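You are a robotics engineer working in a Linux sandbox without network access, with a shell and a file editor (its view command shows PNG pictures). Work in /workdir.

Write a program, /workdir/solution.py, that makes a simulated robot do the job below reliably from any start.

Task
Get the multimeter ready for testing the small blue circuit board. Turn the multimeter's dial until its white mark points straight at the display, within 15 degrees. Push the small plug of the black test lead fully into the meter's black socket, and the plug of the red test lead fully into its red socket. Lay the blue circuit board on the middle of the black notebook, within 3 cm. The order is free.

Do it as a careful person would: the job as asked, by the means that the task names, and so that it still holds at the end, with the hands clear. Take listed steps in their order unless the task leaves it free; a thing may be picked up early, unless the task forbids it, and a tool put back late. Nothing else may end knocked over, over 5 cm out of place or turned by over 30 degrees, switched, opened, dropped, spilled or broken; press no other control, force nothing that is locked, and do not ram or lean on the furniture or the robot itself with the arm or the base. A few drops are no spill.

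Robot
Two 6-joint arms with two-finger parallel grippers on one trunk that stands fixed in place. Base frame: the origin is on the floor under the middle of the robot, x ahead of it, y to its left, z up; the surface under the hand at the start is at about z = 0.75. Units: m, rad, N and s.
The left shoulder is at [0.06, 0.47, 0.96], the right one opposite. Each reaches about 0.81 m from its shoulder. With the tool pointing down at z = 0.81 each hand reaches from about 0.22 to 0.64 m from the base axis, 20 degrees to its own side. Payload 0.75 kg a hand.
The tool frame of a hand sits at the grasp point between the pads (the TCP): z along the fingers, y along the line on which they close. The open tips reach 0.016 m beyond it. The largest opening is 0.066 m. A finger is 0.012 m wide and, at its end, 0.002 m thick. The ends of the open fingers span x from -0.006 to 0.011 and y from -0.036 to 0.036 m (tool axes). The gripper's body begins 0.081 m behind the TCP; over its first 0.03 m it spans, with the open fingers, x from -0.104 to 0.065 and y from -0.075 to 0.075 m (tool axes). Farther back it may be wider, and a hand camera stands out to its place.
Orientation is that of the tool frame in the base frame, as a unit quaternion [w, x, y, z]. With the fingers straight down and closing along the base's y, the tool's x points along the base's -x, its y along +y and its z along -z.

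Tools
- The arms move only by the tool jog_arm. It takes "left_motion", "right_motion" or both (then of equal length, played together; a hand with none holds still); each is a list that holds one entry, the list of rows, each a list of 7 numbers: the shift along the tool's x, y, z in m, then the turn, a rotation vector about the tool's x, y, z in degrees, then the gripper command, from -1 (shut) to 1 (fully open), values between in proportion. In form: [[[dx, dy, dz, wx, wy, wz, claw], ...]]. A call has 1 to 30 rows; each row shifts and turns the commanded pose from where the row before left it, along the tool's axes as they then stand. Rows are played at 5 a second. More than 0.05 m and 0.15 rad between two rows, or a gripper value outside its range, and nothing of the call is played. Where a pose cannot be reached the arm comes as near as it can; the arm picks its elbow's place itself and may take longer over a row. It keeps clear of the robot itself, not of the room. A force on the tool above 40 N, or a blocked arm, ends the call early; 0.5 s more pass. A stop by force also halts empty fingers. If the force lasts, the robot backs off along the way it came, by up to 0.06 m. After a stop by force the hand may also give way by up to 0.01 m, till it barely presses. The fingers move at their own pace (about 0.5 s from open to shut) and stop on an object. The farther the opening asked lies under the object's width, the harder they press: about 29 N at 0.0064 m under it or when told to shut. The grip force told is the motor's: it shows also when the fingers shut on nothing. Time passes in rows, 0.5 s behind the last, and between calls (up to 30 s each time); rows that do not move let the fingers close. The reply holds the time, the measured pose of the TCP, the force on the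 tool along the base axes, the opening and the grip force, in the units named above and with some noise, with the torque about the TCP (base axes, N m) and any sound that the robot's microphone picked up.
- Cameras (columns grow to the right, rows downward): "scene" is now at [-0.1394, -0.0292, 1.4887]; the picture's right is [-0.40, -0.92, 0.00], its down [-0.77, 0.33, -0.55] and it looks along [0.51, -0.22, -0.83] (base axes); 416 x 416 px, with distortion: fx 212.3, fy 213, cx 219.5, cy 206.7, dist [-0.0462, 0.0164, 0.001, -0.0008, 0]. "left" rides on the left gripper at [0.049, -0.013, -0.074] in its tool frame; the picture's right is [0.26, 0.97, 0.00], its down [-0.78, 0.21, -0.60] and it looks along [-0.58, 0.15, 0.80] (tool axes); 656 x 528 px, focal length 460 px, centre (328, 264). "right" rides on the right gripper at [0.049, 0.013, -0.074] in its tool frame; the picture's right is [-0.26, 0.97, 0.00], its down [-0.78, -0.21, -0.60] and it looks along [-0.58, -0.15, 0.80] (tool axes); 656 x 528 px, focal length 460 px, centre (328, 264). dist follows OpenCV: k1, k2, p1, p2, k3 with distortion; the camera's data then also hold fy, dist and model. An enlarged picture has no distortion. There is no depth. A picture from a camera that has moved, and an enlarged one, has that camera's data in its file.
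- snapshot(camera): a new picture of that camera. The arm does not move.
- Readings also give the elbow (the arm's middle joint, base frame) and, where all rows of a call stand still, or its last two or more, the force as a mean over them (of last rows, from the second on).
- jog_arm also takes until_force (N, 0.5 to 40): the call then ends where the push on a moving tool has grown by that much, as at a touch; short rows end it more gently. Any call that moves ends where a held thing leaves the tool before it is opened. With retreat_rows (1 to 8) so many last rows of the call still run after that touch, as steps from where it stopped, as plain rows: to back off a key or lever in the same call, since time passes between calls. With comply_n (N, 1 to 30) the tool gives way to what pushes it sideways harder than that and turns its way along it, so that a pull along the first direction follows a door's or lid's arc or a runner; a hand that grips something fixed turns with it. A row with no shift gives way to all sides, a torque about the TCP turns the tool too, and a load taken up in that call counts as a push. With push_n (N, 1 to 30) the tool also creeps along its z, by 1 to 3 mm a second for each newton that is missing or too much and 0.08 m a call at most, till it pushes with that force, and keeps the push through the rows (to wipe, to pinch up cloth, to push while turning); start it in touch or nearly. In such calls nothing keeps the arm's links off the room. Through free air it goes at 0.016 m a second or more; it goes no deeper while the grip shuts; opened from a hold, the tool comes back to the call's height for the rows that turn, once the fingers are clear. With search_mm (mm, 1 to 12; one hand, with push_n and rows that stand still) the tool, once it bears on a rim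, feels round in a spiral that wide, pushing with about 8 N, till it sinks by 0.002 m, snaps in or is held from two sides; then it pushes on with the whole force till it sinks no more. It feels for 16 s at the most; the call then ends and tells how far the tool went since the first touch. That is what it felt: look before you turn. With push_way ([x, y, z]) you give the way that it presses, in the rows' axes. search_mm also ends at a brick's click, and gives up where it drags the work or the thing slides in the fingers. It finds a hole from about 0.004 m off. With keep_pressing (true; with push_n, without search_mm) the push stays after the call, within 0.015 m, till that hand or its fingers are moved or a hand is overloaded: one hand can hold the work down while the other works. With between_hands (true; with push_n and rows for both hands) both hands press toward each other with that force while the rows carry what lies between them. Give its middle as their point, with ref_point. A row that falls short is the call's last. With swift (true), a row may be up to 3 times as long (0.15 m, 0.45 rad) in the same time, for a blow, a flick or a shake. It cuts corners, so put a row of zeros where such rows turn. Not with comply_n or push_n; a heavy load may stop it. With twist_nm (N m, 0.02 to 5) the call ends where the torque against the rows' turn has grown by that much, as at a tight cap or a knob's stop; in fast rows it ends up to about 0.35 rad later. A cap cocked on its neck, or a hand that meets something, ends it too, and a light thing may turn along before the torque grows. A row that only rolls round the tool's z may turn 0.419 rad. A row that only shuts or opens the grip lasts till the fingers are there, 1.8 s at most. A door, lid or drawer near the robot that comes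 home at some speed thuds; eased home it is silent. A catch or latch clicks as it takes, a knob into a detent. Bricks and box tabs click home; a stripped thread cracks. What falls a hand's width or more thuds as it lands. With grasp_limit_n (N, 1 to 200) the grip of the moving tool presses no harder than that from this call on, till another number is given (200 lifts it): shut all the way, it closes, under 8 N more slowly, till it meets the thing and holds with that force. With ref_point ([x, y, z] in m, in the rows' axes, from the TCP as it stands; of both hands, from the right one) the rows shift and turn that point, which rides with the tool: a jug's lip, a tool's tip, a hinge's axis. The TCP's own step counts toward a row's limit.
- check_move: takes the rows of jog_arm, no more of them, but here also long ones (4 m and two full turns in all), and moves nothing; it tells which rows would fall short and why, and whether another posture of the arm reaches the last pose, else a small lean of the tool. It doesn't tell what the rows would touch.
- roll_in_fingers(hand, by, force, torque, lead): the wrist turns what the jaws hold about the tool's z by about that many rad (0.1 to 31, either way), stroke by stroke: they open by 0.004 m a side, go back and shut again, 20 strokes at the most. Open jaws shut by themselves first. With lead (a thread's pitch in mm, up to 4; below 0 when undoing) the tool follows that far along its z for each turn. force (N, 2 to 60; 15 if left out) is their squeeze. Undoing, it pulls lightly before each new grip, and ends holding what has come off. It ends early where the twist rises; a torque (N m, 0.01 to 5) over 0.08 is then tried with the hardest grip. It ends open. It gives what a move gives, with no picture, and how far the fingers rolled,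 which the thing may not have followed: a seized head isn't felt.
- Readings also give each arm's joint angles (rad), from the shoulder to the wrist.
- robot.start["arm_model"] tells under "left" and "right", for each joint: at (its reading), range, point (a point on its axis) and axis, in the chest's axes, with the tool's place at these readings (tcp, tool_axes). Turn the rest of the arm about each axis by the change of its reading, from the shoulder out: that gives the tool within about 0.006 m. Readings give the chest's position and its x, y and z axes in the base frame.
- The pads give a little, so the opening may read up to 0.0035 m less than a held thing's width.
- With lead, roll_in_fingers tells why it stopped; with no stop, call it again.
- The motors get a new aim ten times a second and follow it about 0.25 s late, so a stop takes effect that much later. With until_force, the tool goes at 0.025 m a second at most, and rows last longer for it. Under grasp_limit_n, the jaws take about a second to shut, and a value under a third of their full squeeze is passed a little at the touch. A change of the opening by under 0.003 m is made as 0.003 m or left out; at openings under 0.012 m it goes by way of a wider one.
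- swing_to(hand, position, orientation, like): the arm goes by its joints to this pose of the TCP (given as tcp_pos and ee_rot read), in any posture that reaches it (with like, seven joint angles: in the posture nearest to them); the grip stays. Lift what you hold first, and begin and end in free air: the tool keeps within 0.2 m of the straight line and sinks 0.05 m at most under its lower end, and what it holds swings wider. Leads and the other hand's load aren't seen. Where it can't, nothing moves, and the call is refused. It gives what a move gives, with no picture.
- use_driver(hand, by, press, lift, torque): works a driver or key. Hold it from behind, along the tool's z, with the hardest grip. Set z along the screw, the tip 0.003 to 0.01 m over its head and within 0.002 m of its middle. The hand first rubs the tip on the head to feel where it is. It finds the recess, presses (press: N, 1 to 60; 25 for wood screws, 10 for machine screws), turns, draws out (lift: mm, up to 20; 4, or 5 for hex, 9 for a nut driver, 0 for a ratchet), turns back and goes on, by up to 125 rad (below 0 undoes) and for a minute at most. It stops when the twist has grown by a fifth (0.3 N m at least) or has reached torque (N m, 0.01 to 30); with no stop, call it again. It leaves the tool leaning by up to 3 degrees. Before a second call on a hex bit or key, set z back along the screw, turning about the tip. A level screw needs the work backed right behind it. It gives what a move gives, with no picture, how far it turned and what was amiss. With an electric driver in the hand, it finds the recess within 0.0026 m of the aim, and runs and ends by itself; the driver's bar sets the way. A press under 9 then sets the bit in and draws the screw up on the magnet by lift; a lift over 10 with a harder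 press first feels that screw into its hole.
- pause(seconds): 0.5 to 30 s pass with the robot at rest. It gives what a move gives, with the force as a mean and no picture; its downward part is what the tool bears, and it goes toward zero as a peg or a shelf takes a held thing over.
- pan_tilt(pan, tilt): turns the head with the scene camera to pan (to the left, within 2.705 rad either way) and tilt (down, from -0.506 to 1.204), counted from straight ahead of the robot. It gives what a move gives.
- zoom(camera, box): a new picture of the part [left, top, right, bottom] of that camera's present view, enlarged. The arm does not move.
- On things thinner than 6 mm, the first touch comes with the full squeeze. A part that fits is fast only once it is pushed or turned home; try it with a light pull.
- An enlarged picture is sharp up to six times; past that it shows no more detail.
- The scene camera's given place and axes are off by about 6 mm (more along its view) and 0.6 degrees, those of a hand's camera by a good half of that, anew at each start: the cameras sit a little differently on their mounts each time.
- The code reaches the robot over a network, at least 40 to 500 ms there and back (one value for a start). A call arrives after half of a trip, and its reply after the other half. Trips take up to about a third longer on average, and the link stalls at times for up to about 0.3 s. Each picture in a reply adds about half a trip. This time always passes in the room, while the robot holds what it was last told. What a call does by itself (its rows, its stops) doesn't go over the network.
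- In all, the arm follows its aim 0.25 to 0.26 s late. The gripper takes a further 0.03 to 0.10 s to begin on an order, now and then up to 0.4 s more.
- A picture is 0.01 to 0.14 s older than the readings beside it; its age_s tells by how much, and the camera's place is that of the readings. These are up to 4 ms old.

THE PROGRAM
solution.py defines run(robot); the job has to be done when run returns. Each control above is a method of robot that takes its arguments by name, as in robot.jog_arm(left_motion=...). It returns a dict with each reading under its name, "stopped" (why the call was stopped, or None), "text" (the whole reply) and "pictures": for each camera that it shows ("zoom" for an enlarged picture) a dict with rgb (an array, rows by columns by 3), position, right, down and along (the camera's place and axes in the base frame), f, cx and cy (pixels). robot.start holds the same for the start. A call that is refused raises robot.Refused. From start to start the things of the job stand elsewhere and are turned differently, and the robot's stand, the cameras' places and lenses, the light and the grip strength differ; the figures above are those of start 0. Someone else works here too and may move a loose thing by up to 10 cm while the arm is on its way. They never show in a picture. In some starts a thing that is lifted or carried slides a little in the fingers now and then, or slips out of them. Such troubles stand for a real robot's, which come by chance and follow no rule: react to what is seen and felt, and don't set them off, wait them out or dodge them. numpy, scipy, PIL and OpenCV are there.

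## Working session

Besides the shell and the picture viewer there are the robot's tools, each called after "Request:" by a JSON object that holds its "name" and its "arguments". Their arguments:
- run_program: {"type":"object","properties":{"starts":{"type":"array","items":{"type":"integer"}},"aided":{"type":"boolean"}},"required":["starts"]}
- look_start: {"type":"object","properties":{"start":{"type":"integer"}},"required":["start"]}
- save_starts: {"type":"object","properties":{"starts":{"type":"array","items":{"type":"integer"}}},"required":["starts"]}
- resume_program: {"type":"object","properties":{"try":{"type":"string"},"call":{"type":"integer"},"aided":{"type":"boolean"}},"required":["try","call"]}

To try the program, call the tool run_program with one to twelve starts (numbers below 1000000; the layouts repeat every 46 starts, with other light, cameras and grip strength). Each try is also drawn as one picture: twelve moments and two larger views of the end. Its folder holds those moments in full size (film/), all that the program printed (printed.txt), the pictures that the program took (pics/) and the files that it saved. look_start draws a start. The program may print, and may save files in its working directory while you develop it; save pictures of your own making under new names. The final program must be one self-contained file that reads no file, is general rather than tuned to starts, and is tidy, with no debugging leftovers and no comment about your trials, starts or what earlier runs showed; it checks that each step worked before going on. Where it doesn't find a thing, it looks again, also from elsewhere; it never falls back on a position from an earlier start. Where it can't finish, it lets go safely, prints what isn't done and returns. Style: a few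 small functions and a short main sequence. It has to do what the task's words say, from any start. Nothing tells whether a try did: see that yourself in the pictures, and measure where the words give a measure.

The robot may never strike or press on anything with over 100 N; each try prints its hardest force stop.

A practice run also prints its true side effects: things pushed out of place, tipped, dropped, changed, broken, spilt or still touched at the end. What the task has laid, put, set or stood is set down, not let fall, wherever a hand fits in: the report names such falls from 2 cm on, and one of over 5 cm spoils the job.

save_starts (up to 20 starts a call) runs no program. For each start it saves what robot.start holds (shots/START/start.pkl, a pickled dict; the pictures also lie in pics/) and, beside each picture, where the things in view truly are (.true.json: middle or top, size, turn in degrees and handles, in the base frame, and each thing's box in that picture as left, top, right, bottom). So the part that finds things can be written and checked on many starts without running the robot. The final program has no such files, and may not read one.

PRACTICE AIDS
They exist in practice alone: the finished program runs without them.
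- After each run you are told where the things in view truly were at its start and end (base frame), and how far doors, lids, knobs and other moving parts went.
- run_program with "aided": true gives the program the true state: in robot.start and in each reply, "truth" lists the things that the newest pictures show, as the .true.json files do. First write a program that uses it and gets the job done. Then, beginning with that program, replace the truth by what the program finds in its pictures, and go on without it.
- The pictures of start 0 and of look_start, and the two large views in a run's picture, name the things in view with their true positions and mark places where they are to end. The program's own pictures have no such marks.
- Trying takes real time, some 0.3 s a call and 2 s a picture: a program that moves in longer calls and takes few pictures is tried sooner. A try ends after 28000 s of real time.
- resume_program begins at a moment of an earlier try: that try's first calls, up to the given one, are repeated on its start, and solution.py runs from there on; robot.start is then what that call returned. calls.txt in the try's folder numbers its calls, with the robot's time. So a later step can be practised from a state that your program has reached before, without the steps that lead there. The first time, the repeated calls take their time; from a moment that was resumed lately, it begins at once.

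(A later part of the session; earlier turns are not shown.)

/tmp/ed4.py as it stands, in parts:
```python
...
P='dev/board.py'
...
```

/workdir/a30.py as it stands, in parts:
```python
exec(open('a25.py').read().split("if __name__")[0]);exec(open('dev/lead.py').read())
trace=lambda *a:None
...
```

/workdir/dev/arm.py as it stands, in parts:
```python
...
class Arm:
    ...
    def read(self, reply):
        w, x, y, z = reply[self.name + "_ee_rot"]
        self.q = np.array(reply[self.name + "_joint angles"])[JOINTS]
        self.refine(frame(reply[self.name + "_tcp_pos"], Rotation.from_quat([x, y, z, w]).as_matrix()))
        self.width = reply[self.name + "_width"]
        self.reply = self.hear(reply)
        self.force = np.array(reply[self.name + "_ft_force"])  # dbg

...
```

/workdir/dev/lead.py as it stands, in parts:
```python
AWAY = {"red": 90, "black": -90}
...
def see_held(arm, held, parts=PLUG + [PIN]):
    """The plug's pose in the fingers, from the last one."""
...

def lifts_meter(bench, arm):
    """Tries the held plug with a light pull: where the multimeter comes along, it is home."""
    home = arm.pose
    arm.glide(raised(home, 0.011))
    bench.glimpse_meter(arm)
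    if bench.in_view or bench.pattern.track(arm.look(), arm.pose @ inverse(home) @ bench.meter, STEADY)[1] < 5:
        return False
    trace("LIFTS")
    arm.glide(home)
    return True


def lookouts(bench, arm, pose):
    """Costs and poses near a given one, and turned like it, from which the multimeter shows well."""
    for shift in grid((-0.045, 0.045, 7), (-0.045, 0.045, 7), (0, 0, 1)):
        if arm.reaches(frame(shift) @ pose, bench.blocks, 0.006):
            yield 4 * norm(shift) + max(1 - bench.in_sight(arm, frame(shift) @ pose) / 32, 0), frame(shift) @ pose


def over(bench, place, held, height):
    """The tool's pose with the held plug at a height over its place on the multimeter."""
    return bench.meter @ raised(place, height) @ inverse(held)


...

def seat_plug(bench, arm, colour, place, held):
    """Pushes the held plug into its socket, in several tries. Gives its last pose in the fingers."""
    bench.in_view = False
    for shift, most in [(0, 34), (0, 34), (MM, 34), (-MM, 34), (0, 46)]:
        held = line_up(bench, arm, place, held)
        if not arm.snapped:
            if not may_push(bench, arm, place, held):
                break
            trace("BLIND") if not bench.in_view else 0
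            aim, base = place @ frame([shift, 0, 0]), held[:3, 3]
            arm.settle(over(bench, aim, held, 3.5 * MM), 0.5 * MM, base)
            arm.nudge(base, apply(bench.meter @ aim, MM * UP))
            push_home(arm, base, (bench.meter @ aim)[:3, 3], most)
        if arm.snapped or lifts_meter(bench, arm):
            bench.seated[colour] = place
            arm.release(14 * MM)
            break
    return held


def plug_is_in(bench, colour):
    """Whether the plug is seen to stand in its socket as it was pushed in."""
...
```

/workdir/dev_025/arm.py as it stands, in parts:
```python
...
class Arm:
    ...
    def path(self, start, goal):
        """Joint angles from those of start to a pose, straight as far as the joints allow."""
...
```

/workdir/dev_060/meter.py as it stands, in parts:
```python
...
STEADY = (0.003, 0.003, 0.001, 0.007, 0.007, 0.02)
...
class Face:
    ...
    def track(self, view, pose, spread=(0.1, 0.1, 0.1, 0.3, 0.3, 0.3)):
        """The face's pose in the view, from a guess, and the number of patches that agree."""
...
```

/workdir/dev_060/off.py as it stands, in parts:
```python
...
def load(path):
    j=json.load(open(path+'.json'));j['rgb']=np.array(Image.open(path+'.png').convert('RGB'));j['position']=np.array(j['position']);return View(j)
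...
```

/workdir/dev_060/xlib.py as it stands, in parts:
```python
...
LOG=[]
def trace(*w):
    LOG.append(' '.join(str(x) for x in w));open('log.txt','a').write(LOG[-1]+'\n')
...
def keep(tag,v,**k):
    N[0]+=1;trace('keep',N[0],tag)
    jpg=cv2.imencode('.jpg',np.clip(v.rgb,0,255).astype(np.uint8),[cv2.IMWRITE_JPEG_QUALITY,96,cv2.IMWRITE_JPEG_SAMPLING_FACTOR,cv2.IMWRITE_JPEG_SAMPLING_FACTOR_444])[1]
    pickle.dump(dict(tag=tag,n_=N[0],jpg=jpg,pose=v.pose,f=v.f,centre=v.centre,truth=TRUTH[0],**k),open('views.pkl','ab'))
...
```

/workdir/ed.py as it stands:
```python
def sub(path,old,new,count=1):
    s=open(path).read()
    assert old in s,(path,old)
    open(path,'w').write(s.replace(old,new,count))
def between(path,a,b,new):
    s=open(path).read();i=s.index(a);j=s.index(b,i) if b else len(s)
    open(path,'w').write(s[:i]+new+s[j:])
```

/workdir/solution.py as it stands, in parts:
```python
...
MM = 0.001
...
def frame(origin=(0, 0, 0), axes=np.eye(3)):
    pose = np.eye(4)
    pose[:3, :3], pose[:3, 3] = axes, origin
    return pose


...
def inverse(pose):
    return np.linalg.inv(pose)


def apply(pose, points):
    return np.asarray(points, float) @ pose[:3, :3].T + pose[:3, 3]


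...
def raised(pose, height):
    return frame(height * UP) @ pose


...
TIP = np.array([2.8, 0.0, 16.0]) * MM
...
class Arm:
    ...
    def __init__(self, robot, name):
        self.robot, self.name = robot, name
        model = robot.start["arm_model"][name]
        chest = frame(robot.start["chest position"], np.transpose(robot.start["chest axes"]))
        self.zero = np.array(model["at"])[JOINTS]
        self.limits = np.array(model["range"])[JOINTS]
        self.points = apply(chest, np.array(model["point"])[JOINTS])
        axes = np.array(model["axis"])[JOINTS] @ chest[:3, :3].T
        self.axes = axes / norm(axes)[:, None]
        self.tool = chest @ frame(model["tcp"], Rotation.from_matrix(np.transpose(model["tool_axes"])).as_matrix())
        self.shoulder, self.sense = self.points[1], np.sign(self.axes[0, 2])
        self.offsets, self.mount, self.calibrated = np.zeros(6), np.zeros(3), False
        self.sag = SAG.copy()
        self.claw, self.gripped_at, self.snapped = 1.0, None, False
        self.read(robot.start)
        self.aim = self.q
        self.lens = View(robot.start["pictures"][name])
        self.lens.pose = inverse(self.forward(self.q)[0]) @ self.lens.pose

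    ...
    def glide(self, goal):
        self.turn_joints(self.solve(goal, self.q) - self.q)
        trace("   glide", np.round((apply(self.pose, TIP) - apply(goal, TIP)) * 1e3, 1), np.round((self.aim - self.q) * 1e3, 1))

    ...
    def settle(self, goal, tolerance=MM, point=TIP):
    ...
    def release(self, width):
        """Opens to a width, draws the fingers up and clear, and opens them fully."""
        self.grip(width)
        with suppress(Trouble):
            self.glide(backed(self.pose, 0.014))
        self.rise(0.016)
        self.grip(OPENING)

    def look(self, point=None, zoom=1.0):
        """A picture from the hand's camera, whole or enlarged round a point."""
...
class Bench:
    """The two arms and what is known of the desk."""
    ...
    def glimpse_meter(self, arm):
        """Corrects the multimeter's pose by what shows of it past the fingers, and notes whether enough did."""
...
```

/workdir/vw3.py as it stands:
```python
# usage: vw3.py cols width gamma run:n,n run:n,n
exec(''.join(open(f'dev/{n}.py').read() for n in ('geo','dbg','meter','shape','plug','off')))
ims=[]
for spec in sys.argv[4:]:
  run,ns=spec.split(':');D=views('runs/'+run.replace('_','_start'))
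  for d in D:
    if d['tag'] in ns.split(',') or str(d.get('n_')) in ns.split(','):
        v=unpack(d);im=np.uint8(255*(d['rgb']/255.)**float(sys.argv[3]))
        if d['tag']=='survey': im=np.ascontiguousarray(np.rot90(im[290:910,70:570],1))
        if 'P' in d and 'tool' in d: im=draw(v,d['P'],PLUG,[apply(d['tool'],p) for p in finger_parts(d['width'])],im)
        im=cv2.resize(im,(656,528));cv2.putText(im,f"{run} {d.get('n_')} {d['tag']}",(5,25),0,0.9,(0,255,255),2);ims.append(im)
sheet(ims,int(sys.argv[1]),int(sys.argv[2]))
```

View /workdir/pics/m.png

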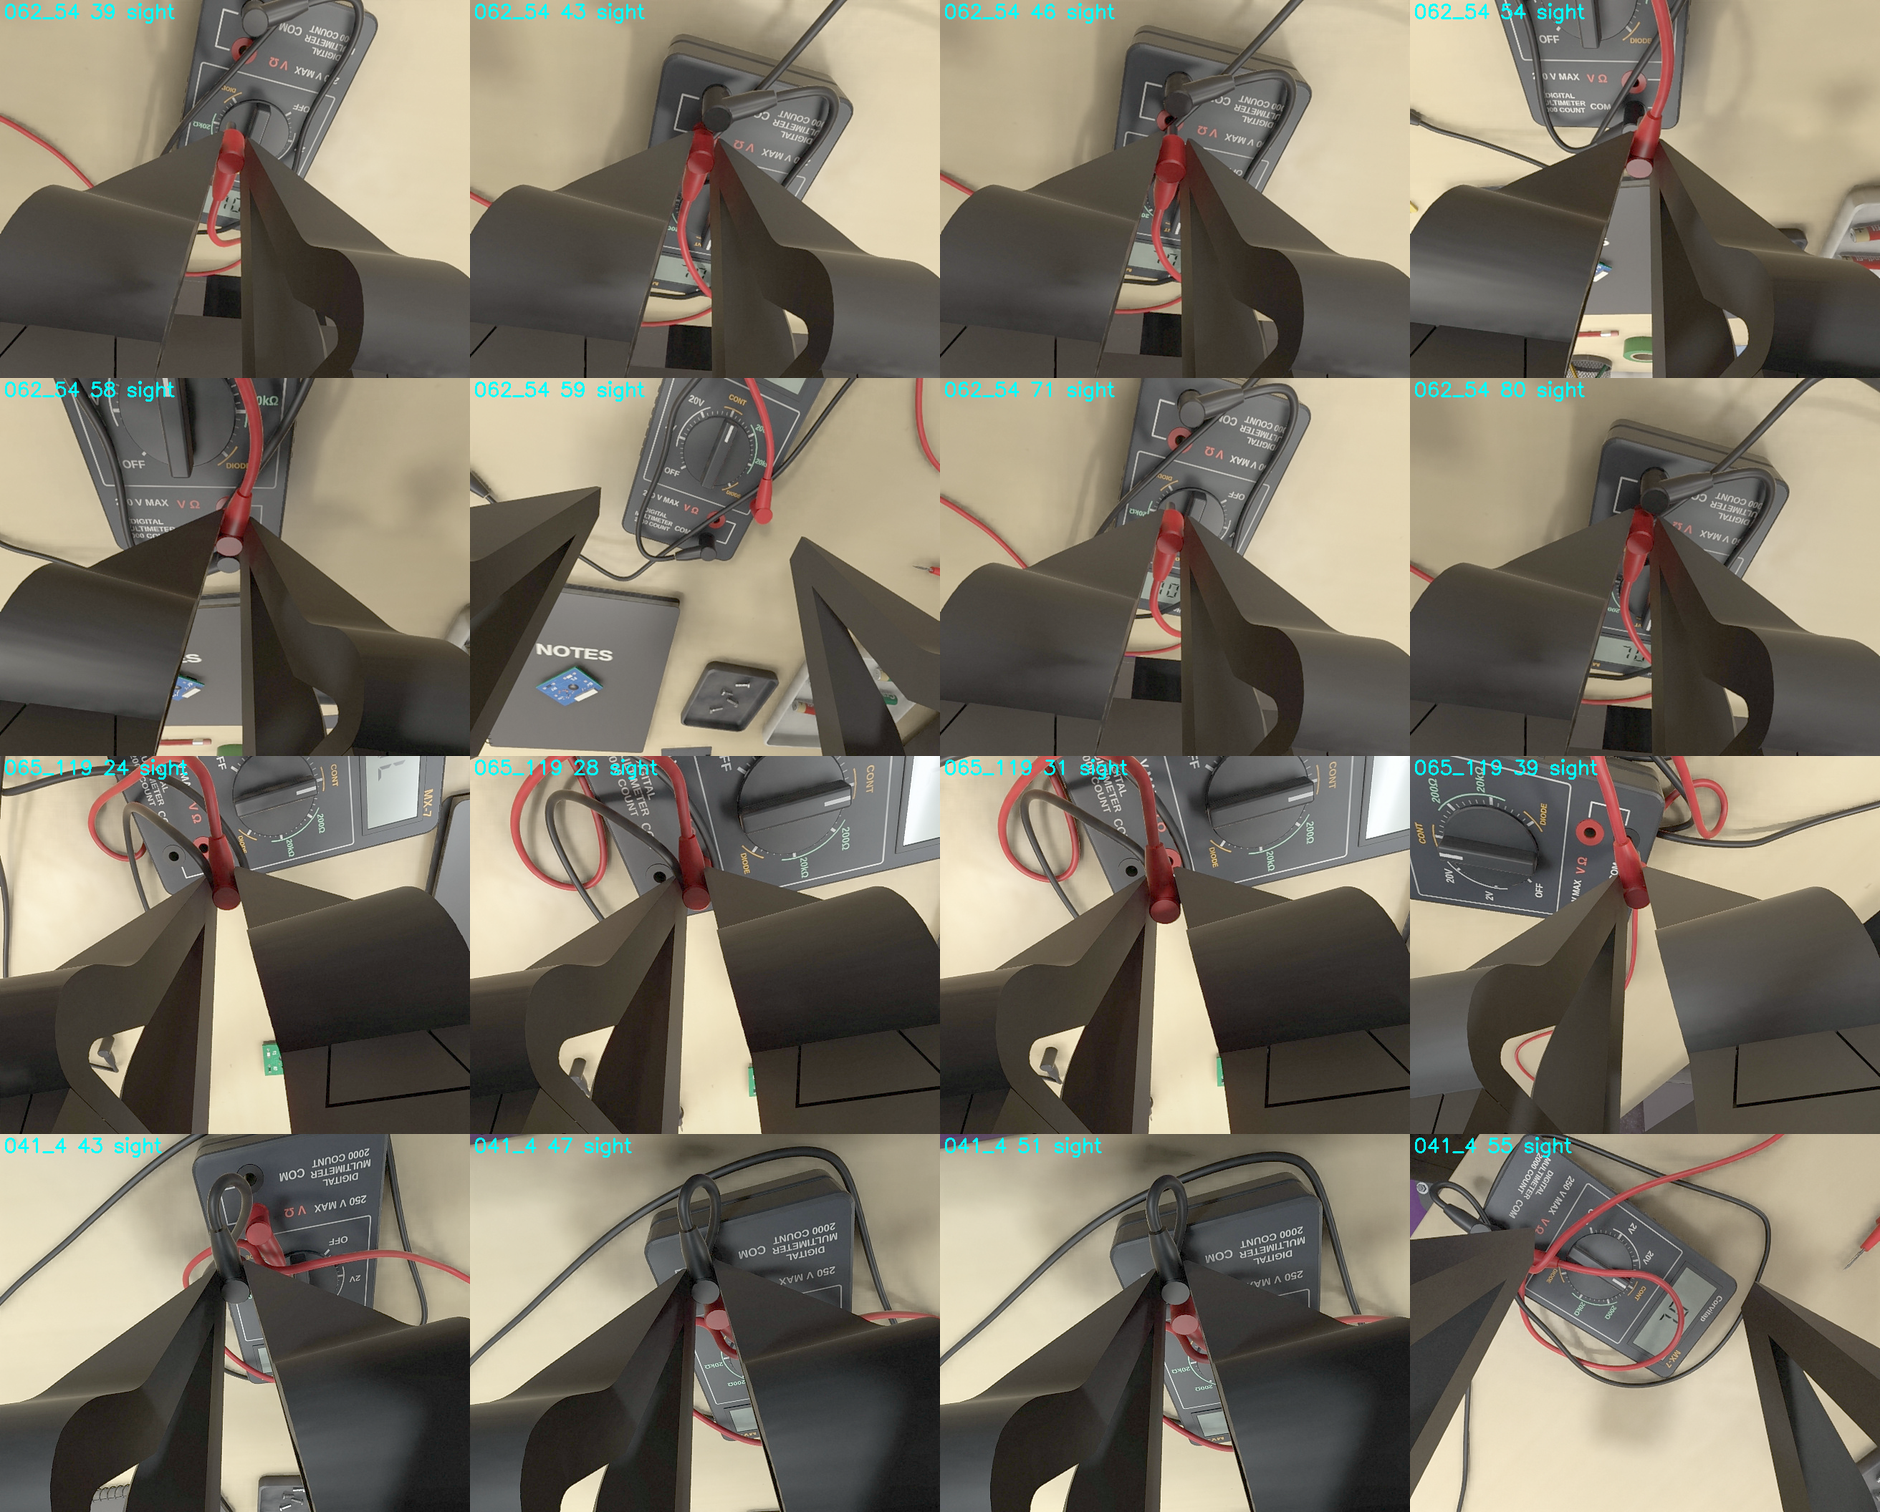

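```bash
cd /workdir && cat > a83.py <<'EOF'
import re,glob,numpy as np,pickle,os
def wrap(a): return (a+180)%360-180
rows=[]
for d in sorted(glob.glob('runs/0[4-9]*_start*')):
    if not os.path.exists(d+'/log.txt') or not os.path.exists(d+'/notes.pkl'): continue
    L=open(d+'/log.txt').read().split('\n')
    notes=[];f=open(d+'/notes.pkl','rb')
    while 1:
        try: n=pickle.load(f)
        except EOFError: break
        if n['tag']=='over': notes.append(n)
    k=0;cur=None;last=None;seated=0
    for l in L:
        m=re.match(r'see plug (\w+) [\d.]+ \[(.*?)\] yaw ([-\d.]+)',l)
        if m: last=(m[1],np.array(m[2].split(),float),float(m[3]))
        m=re.match(r'PLAN (red|black) ([\d.]+) .*swing (\S+)',l)
        if m: cur=dict(run=d[5:],col=m[1],cost=float(m[2]),swing=m[3],plug=last,res='',second=seated);rows.append(cur)
        if l.startswith('PLAN hand') or l.startswith('PLAN again'): cur=None
        if l.startswith('  over'):
            if cur is not None and k<len(notes): cur['place']=notes[k]['meter']@notes[k]['place']
            k+=1
        if l.startswith('SEATED'): seated=1
        if cur is not None:
            if l.startswith('PUSH'): cur['res']+='S' if l.endswith('True') else 'x'
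            if 'HEARD' in l and 'pop' in l: cur['res']+='p'
out=[]
for r in rows:
    if 'place' not in r or not r['res']: continue
    c,p,y=r['plug'];P=r['place'];a=p[:2]+60*np.array([np.cos(np.radians(y)),np.sin(np.radians(y))])
    t=a-P[:2,3]*1e3;mis=wrap(np.degrees(np.arctan2(t[1],t[0])-np.arctan2(P[1,0],P[0,0])))
    out.append((abs(mis),f"{r['run']} {r['col']} {r['second']} c{r['cost']} sw{r['swing']} d{np.hypot(*t):.0f} {r['res']}",r['res']))
out.sort()
for lo,hi in [(0,30),(30,60),(60,90),(90,120),(120,181)]:
    s=[o for o in out if lo<=o[0]<hi];print(lo,hi,len(s),'bad',sum(o[2]!='S' for o in s))
    for o in s:
        if o[2]!='S' or lo>=90: print('   ',round(o[0]),o[1])
EOF
python3 a83.py
```

```text
0 30 45 bad 7
    2 062_start54 red 1 c0.27 sw0 d194 x
    3 062_start54 red 1 c0.45 sw0 d76 SpSp
    13 041_start13 red 1 c0.75 sw15 d170 xx
    14 050_start56 red 1 c1.29 sw-15 d147 xx
    16 043_start71 black 0 c0.07 sw30 d104 xS
    19 062_start54 red 1 c0.23 sw-15 d56 Sp
    23 062_start54 red 1 c0.24 sw-15 d94 Sp
30 60 36 bad 4
    52 042_start23 black 0 c1.05 sw90 d109 xS
    53 052_start75 black 0 c0.39 sw15 d99 x
    58 049_start56 black 0 c1.54 sw45 d74 SpxS
    60 065_start119 red 0 c1.37 sw90 d108 x
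60 90 8 bad 0
90 120 16 bad 4
    91 052_start73 red 0 c1.34 sw-90 d95 S
    92 062_start94 black 1 c0.79 sw15 d111 S
    93 062_start56 black 0 c1.3 sw60 d261 S
    96 042_start0 black 1 c0.84 sw15 d254 S
    98 042_start0 red 0 c0.9 sw60 d193 S
    99 049_start68 black 1 c1.46 sw0 d230 xS
    102 042_start25 red 1 c0.97 sw15 d55 S
    110 044_start56 black 0 c1.63 sw60 d185 S
    110 060_start4 black 1 c1.32 sw0 d304 S
    111 041_start4 black 1 c1.35 sw0 d295 Sp
    111 042_start4 black 1 c1.36 sw0 d298 S
    112 050_start30 black 1 c2.74 sw0 d246 S
    115 052_start78 black 1 c2.81 sw-90 d245 xpp
    116 065_start103 black 1 c1.2 sw0 d114 Sp
    116 062_start78 black 1 c2.86 sw-90 d243 S
    120 061_start7 red 0 c1.78 sw75 d249 S
120 181 7 bad 0
    124 041_start21 red 1 c2.26 sw0 d246 S
    125 052_start78 black 1 c2.14 sw0 d54 S
    126 043_start48 black 1 c2.47 sw90 d69 S
    141 065_start106 red 1 c2.24 sw0 d205 S
    149 065_start107 black 1 c2.18 sw15 d142 S
    152 041_start0 black 1 c1.88 sw0 d282 S
    166 050_start32 black 1 c3.96 sw0 d226 S
```

```bash
cd /workdir && cp -r dev dev_065 && cat > /tmp/ed1.py <<'EOF'
import sys; sys.path.insert(0,'/workdir')
from ed import *
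between('dev/lead.py','def lifts_meter(bench, arm):','def lookouts(','''def sits_fast(bench, arm):
    """Tries the held plug with a light pull. It is home where it has snapped in and does not pop out,
    or where the multimeter comes along."""
    home, heard = arm.pose, arm.snapped
    arm.glide(raised(home, 5 * MM if heard else 11 * MM))
    trace("  pulled", np.round((arm.pose - home)[:3, 3] * 1e3, 1), arm.force, arm.snapped)
    fast = arm.snapped
    if not heard:
        bench.glimpse_meter(arm)
        lifted = arm.pose @ inverse(home) @ bench.meter
        fast = not bench.in_view and bench.pattern.track(arm.look(), lifted, STEADY)[1] >= 5
        trace("LIFTS") if fast else 0
    if fast:
        arm.glide(raised(home, MM))
    return fast


''')
sub('dev/lead.py','''def seat_plug(bench, arm, colour, place, held):''','''def sweep_socket(bench, arm, colour, place, held):
    """Draws the held plug's pin outward from its socket, to push away a lead that may lie there."""
    trace("SWEEP")
    for way in np.array([(15, 0, 0), (0, 11 * np.sign(AWAY[colour]), 0), (-15, 0, 0)]) * MM:
        arm.settle(over(bench, place, held, 11.5 * MM), 0.7 * MM, held[:3, 3])
        arm.glide(over(bench, frame(way) @ place, held, 10.3 * MM))
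        keep("swept", arm.look(apply(arm.pose, TIP), 2))
        arm.glide(raised(arm.pose, 4 * MM))


def seat_plug(bench, arm, colour, place, held):''')
sub('dev/lead.py','''        if arm.snapped or lifts_meter(bench, arm):
            bench.seated[colour] = place
            arm.release(14 * MM)
            break
''','''        if sits_fast(bench, arm):
            bench.seated[colour] = place
            arm.release(14 * MM)
            break
        held = see_held(arm, held)
        sweep_socket(bench, arm, colour, place, held)
''')
EOF
python3 /tmp/ed1.py && cat > state.py <<'EOF'
# usage: state.py run k  -> state at the k-th 'over' note; prints the call to resume from
import sys,pickle,re,numpy as np
d='runs/'+sys.argv[1].replace('_','_start');k=int(sys.argv[2])
f=open(d+'/notes.pkl','rb');jogs=[];overs=0
while 1:
    n=pickle.load(f)
    if n['tag']=='jog': jogs.append(n)
    if n['tag']=='over':
        overs+=1
        if overs==k: break
L=open(d+'/log.txt').read().split('\n')[:jogs[-1]['line']+8]
st={'arms':{}}
off=None
for l in L:
    if l.startswith('mount'): cur=l.split()[1];st['arms'][cur]={'mount':np.array(re.search(r'\[(.*?)\]',l)[1].split(),float)/1e3,'calibrated':True};want=cur
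    if l.startswith('offsets') and 'want' in dir() and want: st['arms'][want]['offsets']=np.array(re.search(r'\[(.*?)\]',l)[1].split(),float)[:6]/1e3;want=None
    if l.startswith('PLAN red') or l.startswith('PLAN black'): st['colour']=l.split()[1]
for j in jogs: st['arms'].setdefault(j['arm'],{}).update(aim=j['aim'],sag=j['sag'])
st.update(arm=jogs[-1]['arm'],meter=n['meter'],place=n['place'],plug=n['plug'],seated={})
f=open(d+'/notes.pkl','rb');o=0
while o<k:
    m=pickle.load(f)
    if m['tag']=='over':
        o+=1;c='red' if m['place'][1,3]>-0.04 else 'black'
        if c!=st['colour']: st['seated'][c]=m['place']
calls=[l.split() for l in open(d+'/calls.txt') if 'jog_arm' in l]
pickle.dump(st,open('/workdir/st.pkl','wb'));print('call',calls[len(jogs)-1],st['colour'],st['arm'],list(st['seated']))
EOF
cat > dev/e26.py <<'EOF'


def run(robot):
    st = pickle.load(open("/workdir/st.pkl", "rb"))
    pictures = {}
    for name in ("left", "right"):
        pictures[name] = robot.snapshot(camera=name)["pictures"][name]
    robot.start["pictures"] = pictures
    bench = Bench(robot)
    for arm in bench.arms:
        arm.__dict__.update(st["arms"][arm.name])
        if arm.name == st["arm"]:
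            arm.claw, hand = -1, arm
    bench.meter, bench.seated, bench.in_doubt = st["meter"], st["seated"], False
    held = inverse(hand.pose) @ st["plug"]
    hand.gripped_at = hand.pose
    held = seat_plug(bench, hand, st["colour"], st["place"], held)
    if st["colour"] in bench.seated:
        plug_is_in(bench, st["colour"])
    print('\n'.join(l[:100] for l in LOG if l.startswith(('PUSH','STOP','SWEEP','HEARD','  pulled','SEATED','LIFTS')))[:1200])
EOF
python3 state.py 065_103 3; grep -n "class Face" -A12 dev/meter.py; ./mk.sh xlib.py main.py e26.py && python3 -c "import ast;ast.parse(open('solution.py').read())"
```

```text
call ['152', '311.0', 's', 'jog_arm'] black left ['red']
68:class Face:
69-    """The meter's face as a pattern of patches by which its pose is found in a picture."""
70-
71-    PATCH = 16
72-
73-    def __init__(self):
74-        self.pattern = detail(meter_sketch(FACE_HALF, FACE_PITCH), FACE_PITCH, 2 * MM)
75-        spots = plan_point(self.pattern, np.dstack(np.indices(self.pattern.shape)[::-1]), FACE_PITCH) / MM
76-        mask = (norm(spots) > 20) & (abs(spots[..., 0]) < 30.5) & (abs(spots[..., 1] - 4) < 58)
77-        corners = cv2.goodFeaturesToTrack(self.pattern, 120, 0.02, 12, mask=np.uint8(mask), blockSize=13)
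78-        self.corners = np.int32(corners[:, 0])
79-        self.points = plan_point(self.pattern, self.corners, FACE_PITCH)
80-
```

Request:
{"name": "resume_program", "arguments": {"try": "065_start103", "call": 152, "aided": true}}

```text
start 103: the program ran to its end; ended at 549 s after 163 calls; force stops 0; side effects: none; picture: runs/066_start103/film.png
truly, at the start (base frame, m): range dial middle [0.352, 0.102, 0.78], turned to 45.0 degrees (shut 0.0, open 270.0); multimeter middle [0.348, 0.103, 0.763], turned 76.0 degrees; salvaged circuit board middle [0.346, -0.042, 0.754], turned -86.0 degrees; notebook middle [0.563, -0.056, 0.756], turned 89.0 degrees; spare circuit board middle [0.37, -0.19, 0.754], turned -90.0 degrees; test probe middle [0.292, -0.21, 0.755], turned -89.0 degrees; test probe middle [0.35, 0.24, 0.756], turned -90.0 degrees; test lead middle [0.324, 0.301, 0.753]; small battery middle [0.479, 0.188, 0.759], turned -78.0 degrees; small battery middle [0.461, 0.246, 0.759], turned -87.0 degrees; glass fuse middle [0.492, -0.253, 0.757], turned -98.0 degrees; test lead middle [0.193, 0.001, 0.712]; case screw middle [0.502, 0.107, 0.756], turned 50.0 degrees; small battery middle [0.495, 0.245, 0.759], turned -91.0 degrees; ruler middle [0.426, -0.31, 0.751], turned -90.0 degrees; case screw middle [0.516, 0.097, 0.756], turned -50.0 degrees
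truly, at the end (base frame, m): range dial middle [0.36, 0.104, 0.78], turned to 135.0 degrees (shut 0.0, open 270.0); test lead plug middle [0.416, 0.104, 0.784], turned 166.0 degrees; multimeter middle [0.356, 0.105, 0.763], turned 75.0 degrees; test lead plug middle [0.394, 0.114, 0.784], turned -60.0 degrees; salvaged circuit board middle [0.557, -0.05, 0.767], turned -139.0 degrees; notebook middle [0.562, -0.057, 0.756], turned 90.0 degrees; case screw middle [0.502, 0.107, 0.756], turned 50.0 degrees; small battery middle [0.479, 0.188, 0.759], turned -78.0 degrees; case screw middle [0.516, 0.097, 0.756], turned -50.0 degrees; test probe middle [0.352, 0.24, 0.755], turned -89.0 degrees; screw tray middle [0.525, 0.1, 0.756], turned -94.0 degrees; case screw middle [0.529, 0.106, 0.756], turned 5.0 degrees; test lead middle [0.357, 0.265, 0.756]; test lead middle [0.232, 0.026, 0.743]; small battery middle [0.461, 0.246, 0.759], turned -87.0 degrees; case screw middle [0.544, 0.094, 0.756], turned -10.0 degrees
truly, parts that move: range dial turns from 0 (shut) to 270 (open) degrees: 45 at the start, 44.5 to 135 on the way, 135 at the end
HEARD ['heard: snap']
PUSH left 0.092 14 True
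HEARD ['heard: pop']
  pulled [-0.1  0.4  8.8] [ 4.4 -4.6 -7.1] False
SWEEP
HEARD ['heard: snap']
PUSH left 0.099 18 True
HEARD ['heard: pop']
  pulled [2.  0.2 3.7] [ 3.8 -4.3 -7.4] False
SWEEP
HEARD ['heard: snap']
PUSH left 0.099 18 True
HEARD ['heard: pop']
  pulled [ 0.4 -0.4  4.9] [ 0.  -0.6 -7.2] False
SWEEP
HEARD ['heard: snap']
PUSH left 0.099 18 True
HEARD ['heard: pop']
  pulled [0.4 0.3 3.7] [-2.   1.  -7.9] False
SWEEP
HEARD ['heard: snap']
PUSH left 0.095 14 True
  pulled [-0.3  2.   0.4] [  1.4  -2.4 -10.3] True
SEATED black 1.63 [-0.1  0.1  0.4 -0.2 -0.2  1.4]
```

```bash
cd /workdir && ls runs | tail -3 && grep -vE "^keep|nudge|see held" runs/066_start103/log.txt | cut -c1-110 | sed -n 1,60p; python3 vw3.py 4 470 0.55 066_103:swept,seated
```

```text
065_start93
065_start97
066_start103
  travel left 0.84 [392.9  92.8 826.3] yaw 168.4 z [ 0.019 -0.006 -1.   ]
sight 26 [355.  104.8 775.8] yaw 78.3 z [0.006 0.004 1.   ]
   glide [-0.6 -0.2 -0.3] [-5.2  5.7  7.8  2.4 -5.2 -3.7]
   glide [-0.2 -0.9  1.3] [-5.   6.7 10.8  1.3 -8.5 -6.5]
glimpse 24 29 [-0.2 -0.4 -0.2  0.   0.1 -0. ]
  over [-0.6 -0.6 12.5  0.   0.  -0.1]
glimpse 24 29 [ 0.2 -0.1 -0.1 -0.   0.1 -0. ]
  over [ 0.8  0.1  7.1  0.1 -0.6 -0.2]
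  press 6 [ 0.6 -0.1  2.5] [  9.4 -11.2  15.2] False
  press 10 [ 0.4 -0.   2.3] [  7.7 -10.3  17.6] False
HEARD ['heard: snap']
  press 14 [-0.5 -0.   1.7] [-0.3 -0.8 15.5] True
PUSH left 0.092 14 True
HEARD ['heard: pop']
  eased [-0.4  0.3  1.8] [-2.2  4.4 19.2]
   glide [-0.1  0.4 -2.2] [  1.2 -35.5   3.   -2.6  -6.6   2.2]
  pulled [-0.1  0.4  8.8] [ 4.4 -4.6 -7.1] False
glimpse 24 29 [ 0.7 -0.8  0.2 -0.   0.  -0.1]
SWEEP
   glide [-0.7  1.2 -1.1] [ -2.4 -37.   16.2  -5.8 -10.3  -0.1]
   glide [ 1.5 -0.2  0.4] [ -2.1 -33.    1.7  -3.8  -2.    5.7]
   glide [-0.4  1.1  0.3] [ 1.7  7.1  2.  -3.5 -4.8  5.4]
   glide [ 0.1 -0.4 -0.5] [-2.8  4.2  6.1 -2.7 -7.3 -1.9]
   glide [ 0.1  0.4 -1.6] [ -1.  -37.7   7.2  -4.9  -7.9   0.5]
   glide [-0.3  0.9 -0.4] [  1.1 -34.6   7.5  -2.5  -1.9   4. ]
   glide [-0.8  0.9  1. ] [ 0.7 10.1 -4.9 -0.2  1.8  1.3]
   glide [ 0.6  1.  -0.3] [ -1.1 -33.1   0.7   0.4   0.7   0.1]
   glide [-1.7  0.2 -0.5] [ -4.1 -32.9   7.5  -0.1  -1.8  -7. ]
glimpse 24 29 [-0.   0.1 -0.   0.   0.  -0. ]
  over [-1.1  0.4 11.6 -0.1  2.   0.5]
   glide [-1.3  0.4  0.1] [  1.1 -31.8   7.2  -4.6  -4.4   5.9]
glimpse 24 29 [-0.   0.1 -0.3 -0.   0.  -0. ]
  over [-0.6  1.3  6.4  0.  -1.4 -0.5]
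  press 6 [ 0.3 -0.4  2.3] [ 6.7 -7.7 16. ] False
  press 10 [-0.4 -0.1  2.6] [-3.8  5.9 14.1] False
  press 14 [-0.3  0.2  2.4] [ 0.3 -0.6 19.4] False
HEARD ['heard: snap']
  press 18 [0.3 0.2 1.4] [ 2.9 -5.3 23. ] True
PUSH left 0.099 18 True
  eased [0.4 0.2 1.4] [ 2.4 -3.9 10.5]
HEARD ['heard: pop']
   glide [ 2.   0.1 -1.3] [  1.5 -31.8  -1.9  -6.4  -0.3  11.8]
  pulled [2.  0.2 3.7] [ 3.8 -4.3 -7.4] False
SWEEP
   glide [-0.4 -0.6 -0.1] [ -1.1 -33.6  10.3  -7.3  -5.1   5.3]
   glide [ 0.7 -0.3  0.3] [ -0.6 -32.3   0.1  -5.1  -2.3   4.6]
   glide [ 0.1 -0.   1.1] [ 2.4  9.1 -0.3 -2.8 -3.1  5.8]
   glide [ 0.2 -0.  -0.5] [-1.6  8.9 -1.9 -1.2  0.3  2.4]
   glide [-0.  -0.  -0.8] [ -1.1 -33.    0.3  -1.9  -0.2  -1.5]
   glide [-1.6  0.7 -0.4] [  1.4 -31.4   4.3  -2.6  -1.1   2.8]
   glide [ 0.5 -0.4  1.1] [ 1.9 10.2 -3.9 -2.4  2.9  5.2]
   glide [-0.2  0.2 -0.7] [ -2.4 -33.3  -0.6  -1.7  -1.9   5.3]
   glide [0.2 0.4 0.4] [ -0.8 -33.6   9.2  -3.9  -6.2   5.2]
glimpse 24 29 [ 0.9 -2.1 -0.  -0.  -0.  -0.7]
  over [-1.7  0.2 11.5  0.  -1.3  0.8]
glimpse 24 29 [-0.1 -0.1  0.1 -0.   0.  -0. ]
  over [-0.1  0.7  6.5 -0.  -0.6  0.6]
  press 6 [ 0.6 -0.9  2.5] [-4.9  5.9  9.9] False
  press 10 [-0.1 -0.3  2.5] [-6.3  8.9 12.7] False
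  press 14 [ 0.2 -0.7  2.3] [ 2.8 -4.  19. ] False
```

View /workdir/pics/m.png

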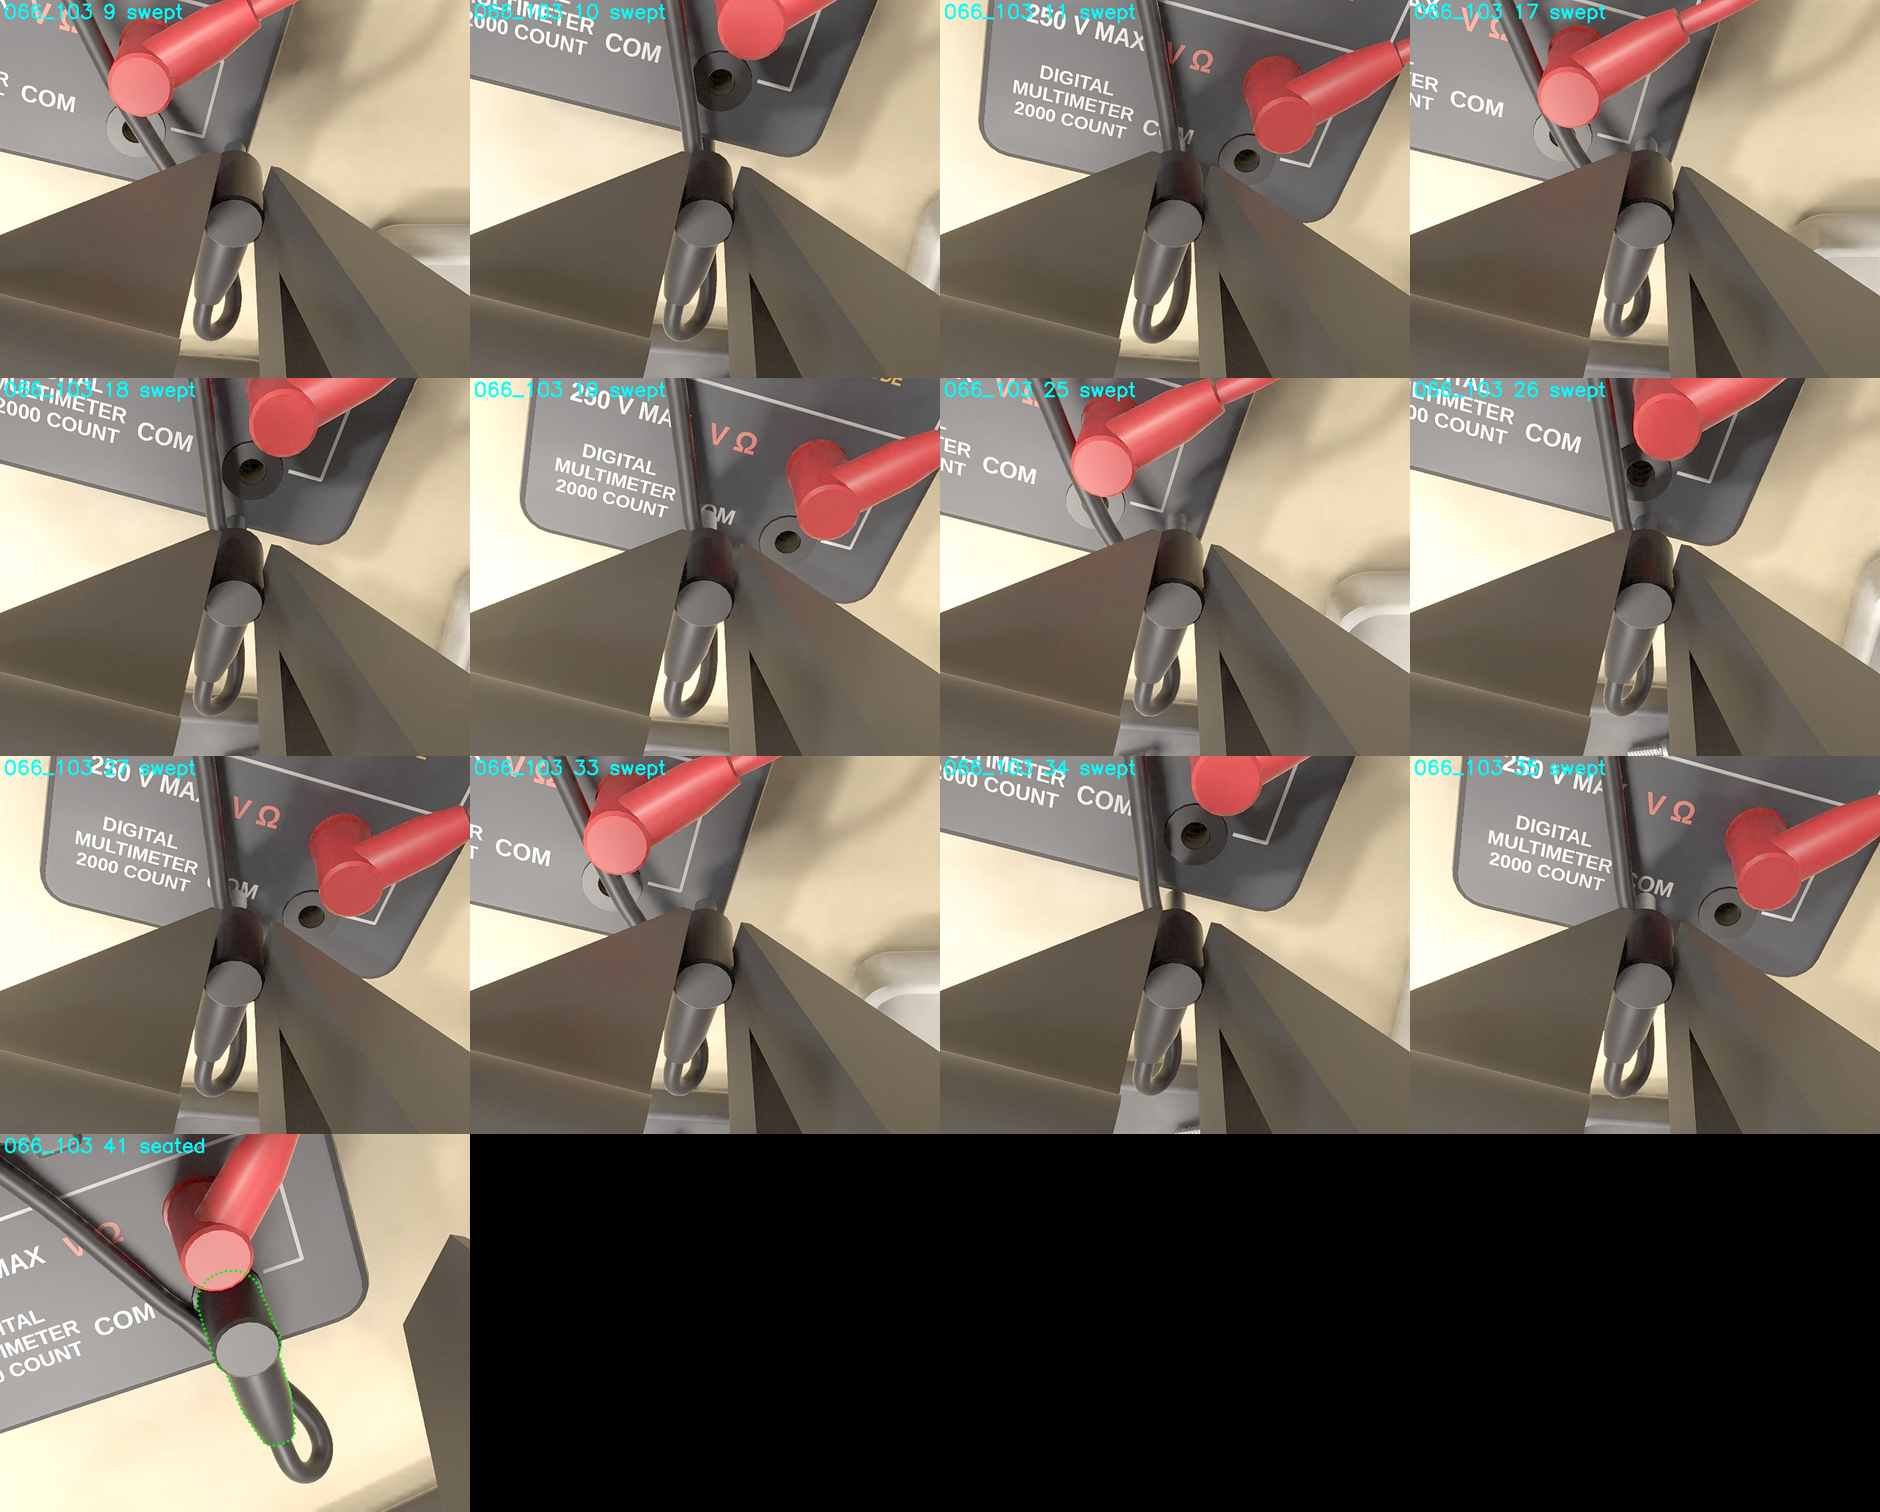

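```bash
cd /workdir && sed -n 80,125p dev/meter.py; grep -n "STEADY =\|def cheapest" -A4 dev/geo.py dev/meter.py | head -30; grep -l "^LIFTS" runs/*/log.txt; grep -l "^PLAN again" runs/*/log.txt
```

```text
    def matches(self, view, pose, reach):
        """Points of the face and the pixels at which the view shows them."""
        pad = round(reach / FACE_PITCH) + self.PATCH
        image, seen = view.plan(pose, np.add(FACE_HALF, pad * FACE_PITCH), FACE_PITCH)
        now = detail(image, FACE_PITCH, 2 * MM)
        pairs = []
        for corner in self.corners:
            x, y = corner
            patch = cv2.getRectSubPix(self.pattern, (2 * self.PATCH + 1,) * 2, (float(x), float(y)))
            window = now[y:y + 2 * pad + 1, x:x + 2 * pad + 1]
            score, shift = subpixel_peak(cv2.matchTemplate(window, patch, cv2.TM_CCOEFF_NORMED))
            if score > 0.62 and seen[int(y + pad + shift[1]), int(x + pad + shift[0])]:
                pairs.append([corner, corner + shift])
        points = plan_point(self.pattern, np.reshape(pairs, (-1, 2, 2)), FACE_PITCH)
        return points[:, 0], view.project(apply(pose, points[:, 1]))

    def track(self, view, pose, spread=(0.1, 0.1, 0.1, 0.3, 0.3, 0.3)):
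        """The face's pose in the view, from a guess, and the number of patches that agree."""
        guess, agree = pose, 0
        for reach in np.array([6, 3, 1.5, 1]) * MM:
            points, pixels = self.matches(view, pose, reach)
            if len(points) < 5:
                return guess, 0
            scale = norm(pose[:3, 3] - view.pose[:3, 3]) / view.f

            def misses(step):
                moved = nudged(pose, step)
                prior = step_to(guess, moved) / spread
                return np.r_[(view.project(apply(moved, points)) - pixels).ravel() * scale / (reach / 6), prior]

            fit = least_squares(misses, np.zeros(6), loss="cauchy", x_scale=[1, 1, 1, 20, 20, 20])
            pose = nudged(pose, fit.x)
            agree = np.sum(norm(view.project(apply(pose, points)) - pixels) * scale < 0.35 * MM)
        return pose, agree


def spot_meter(view, guess, reach, yaws, heights=(0,)):
    """Score and pose of the best likeness of the meter's face within reach of a guess."""
    def features(image):
        return np.tanh(4 * detail(cv2.GaussianBlur(image, (0, 0), 0.8), MM, 3 * MM))

    template, found = features(meter_sketch((0.05, 0.08), MM))[15:-15, 18:-18], []
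    template -= template.mean()
    energy = np.sum(template ** 2)
    for plane in (raised(guess, height) for height in heights):
dev/geo.py:21:def cheapest(options, lack):
dev/geo.py-22-    """Of tuples that begin with a cost, the rest of the cheapest."""
dev/geo.py-23-    options = sorted(options, key=lambda option: option[0])
dev/geo.py-24-    if not options:
dev/geo.py-25-        raise Trouble(lack)
--
dev/meter.py:6:STEADY = (0.003, 0.003, 0.001, 0.007, 0.007, 0.02)
dev/meter.py-7-SOCKETS = {"red": np.array([14, -34, 0.7]) * MM, "black": np.array([14, -48, 0.7]) * MM}
dev/meter.py-8-# What is printed on the meter: word, left, right, foot and top in tenths of a mm from the dial's axis.
dev/meter.py-9-WORDS = [("Corvitap", -221, -59, 586, 622), ("MX", 151, 221, 587, 621), ("CONT", -40, 41, 232, 254),
dev/meter.py-10-         ("20V", -206, -137, 159, 185), ("200", 132, 185, 162, 183), ("2V", -266, -220, 16, 42),
runs/049_start56/log.txt
runs/050_start29/log.txt
runs/052_start75/log.txt
runs/065_start103/log.txt
```

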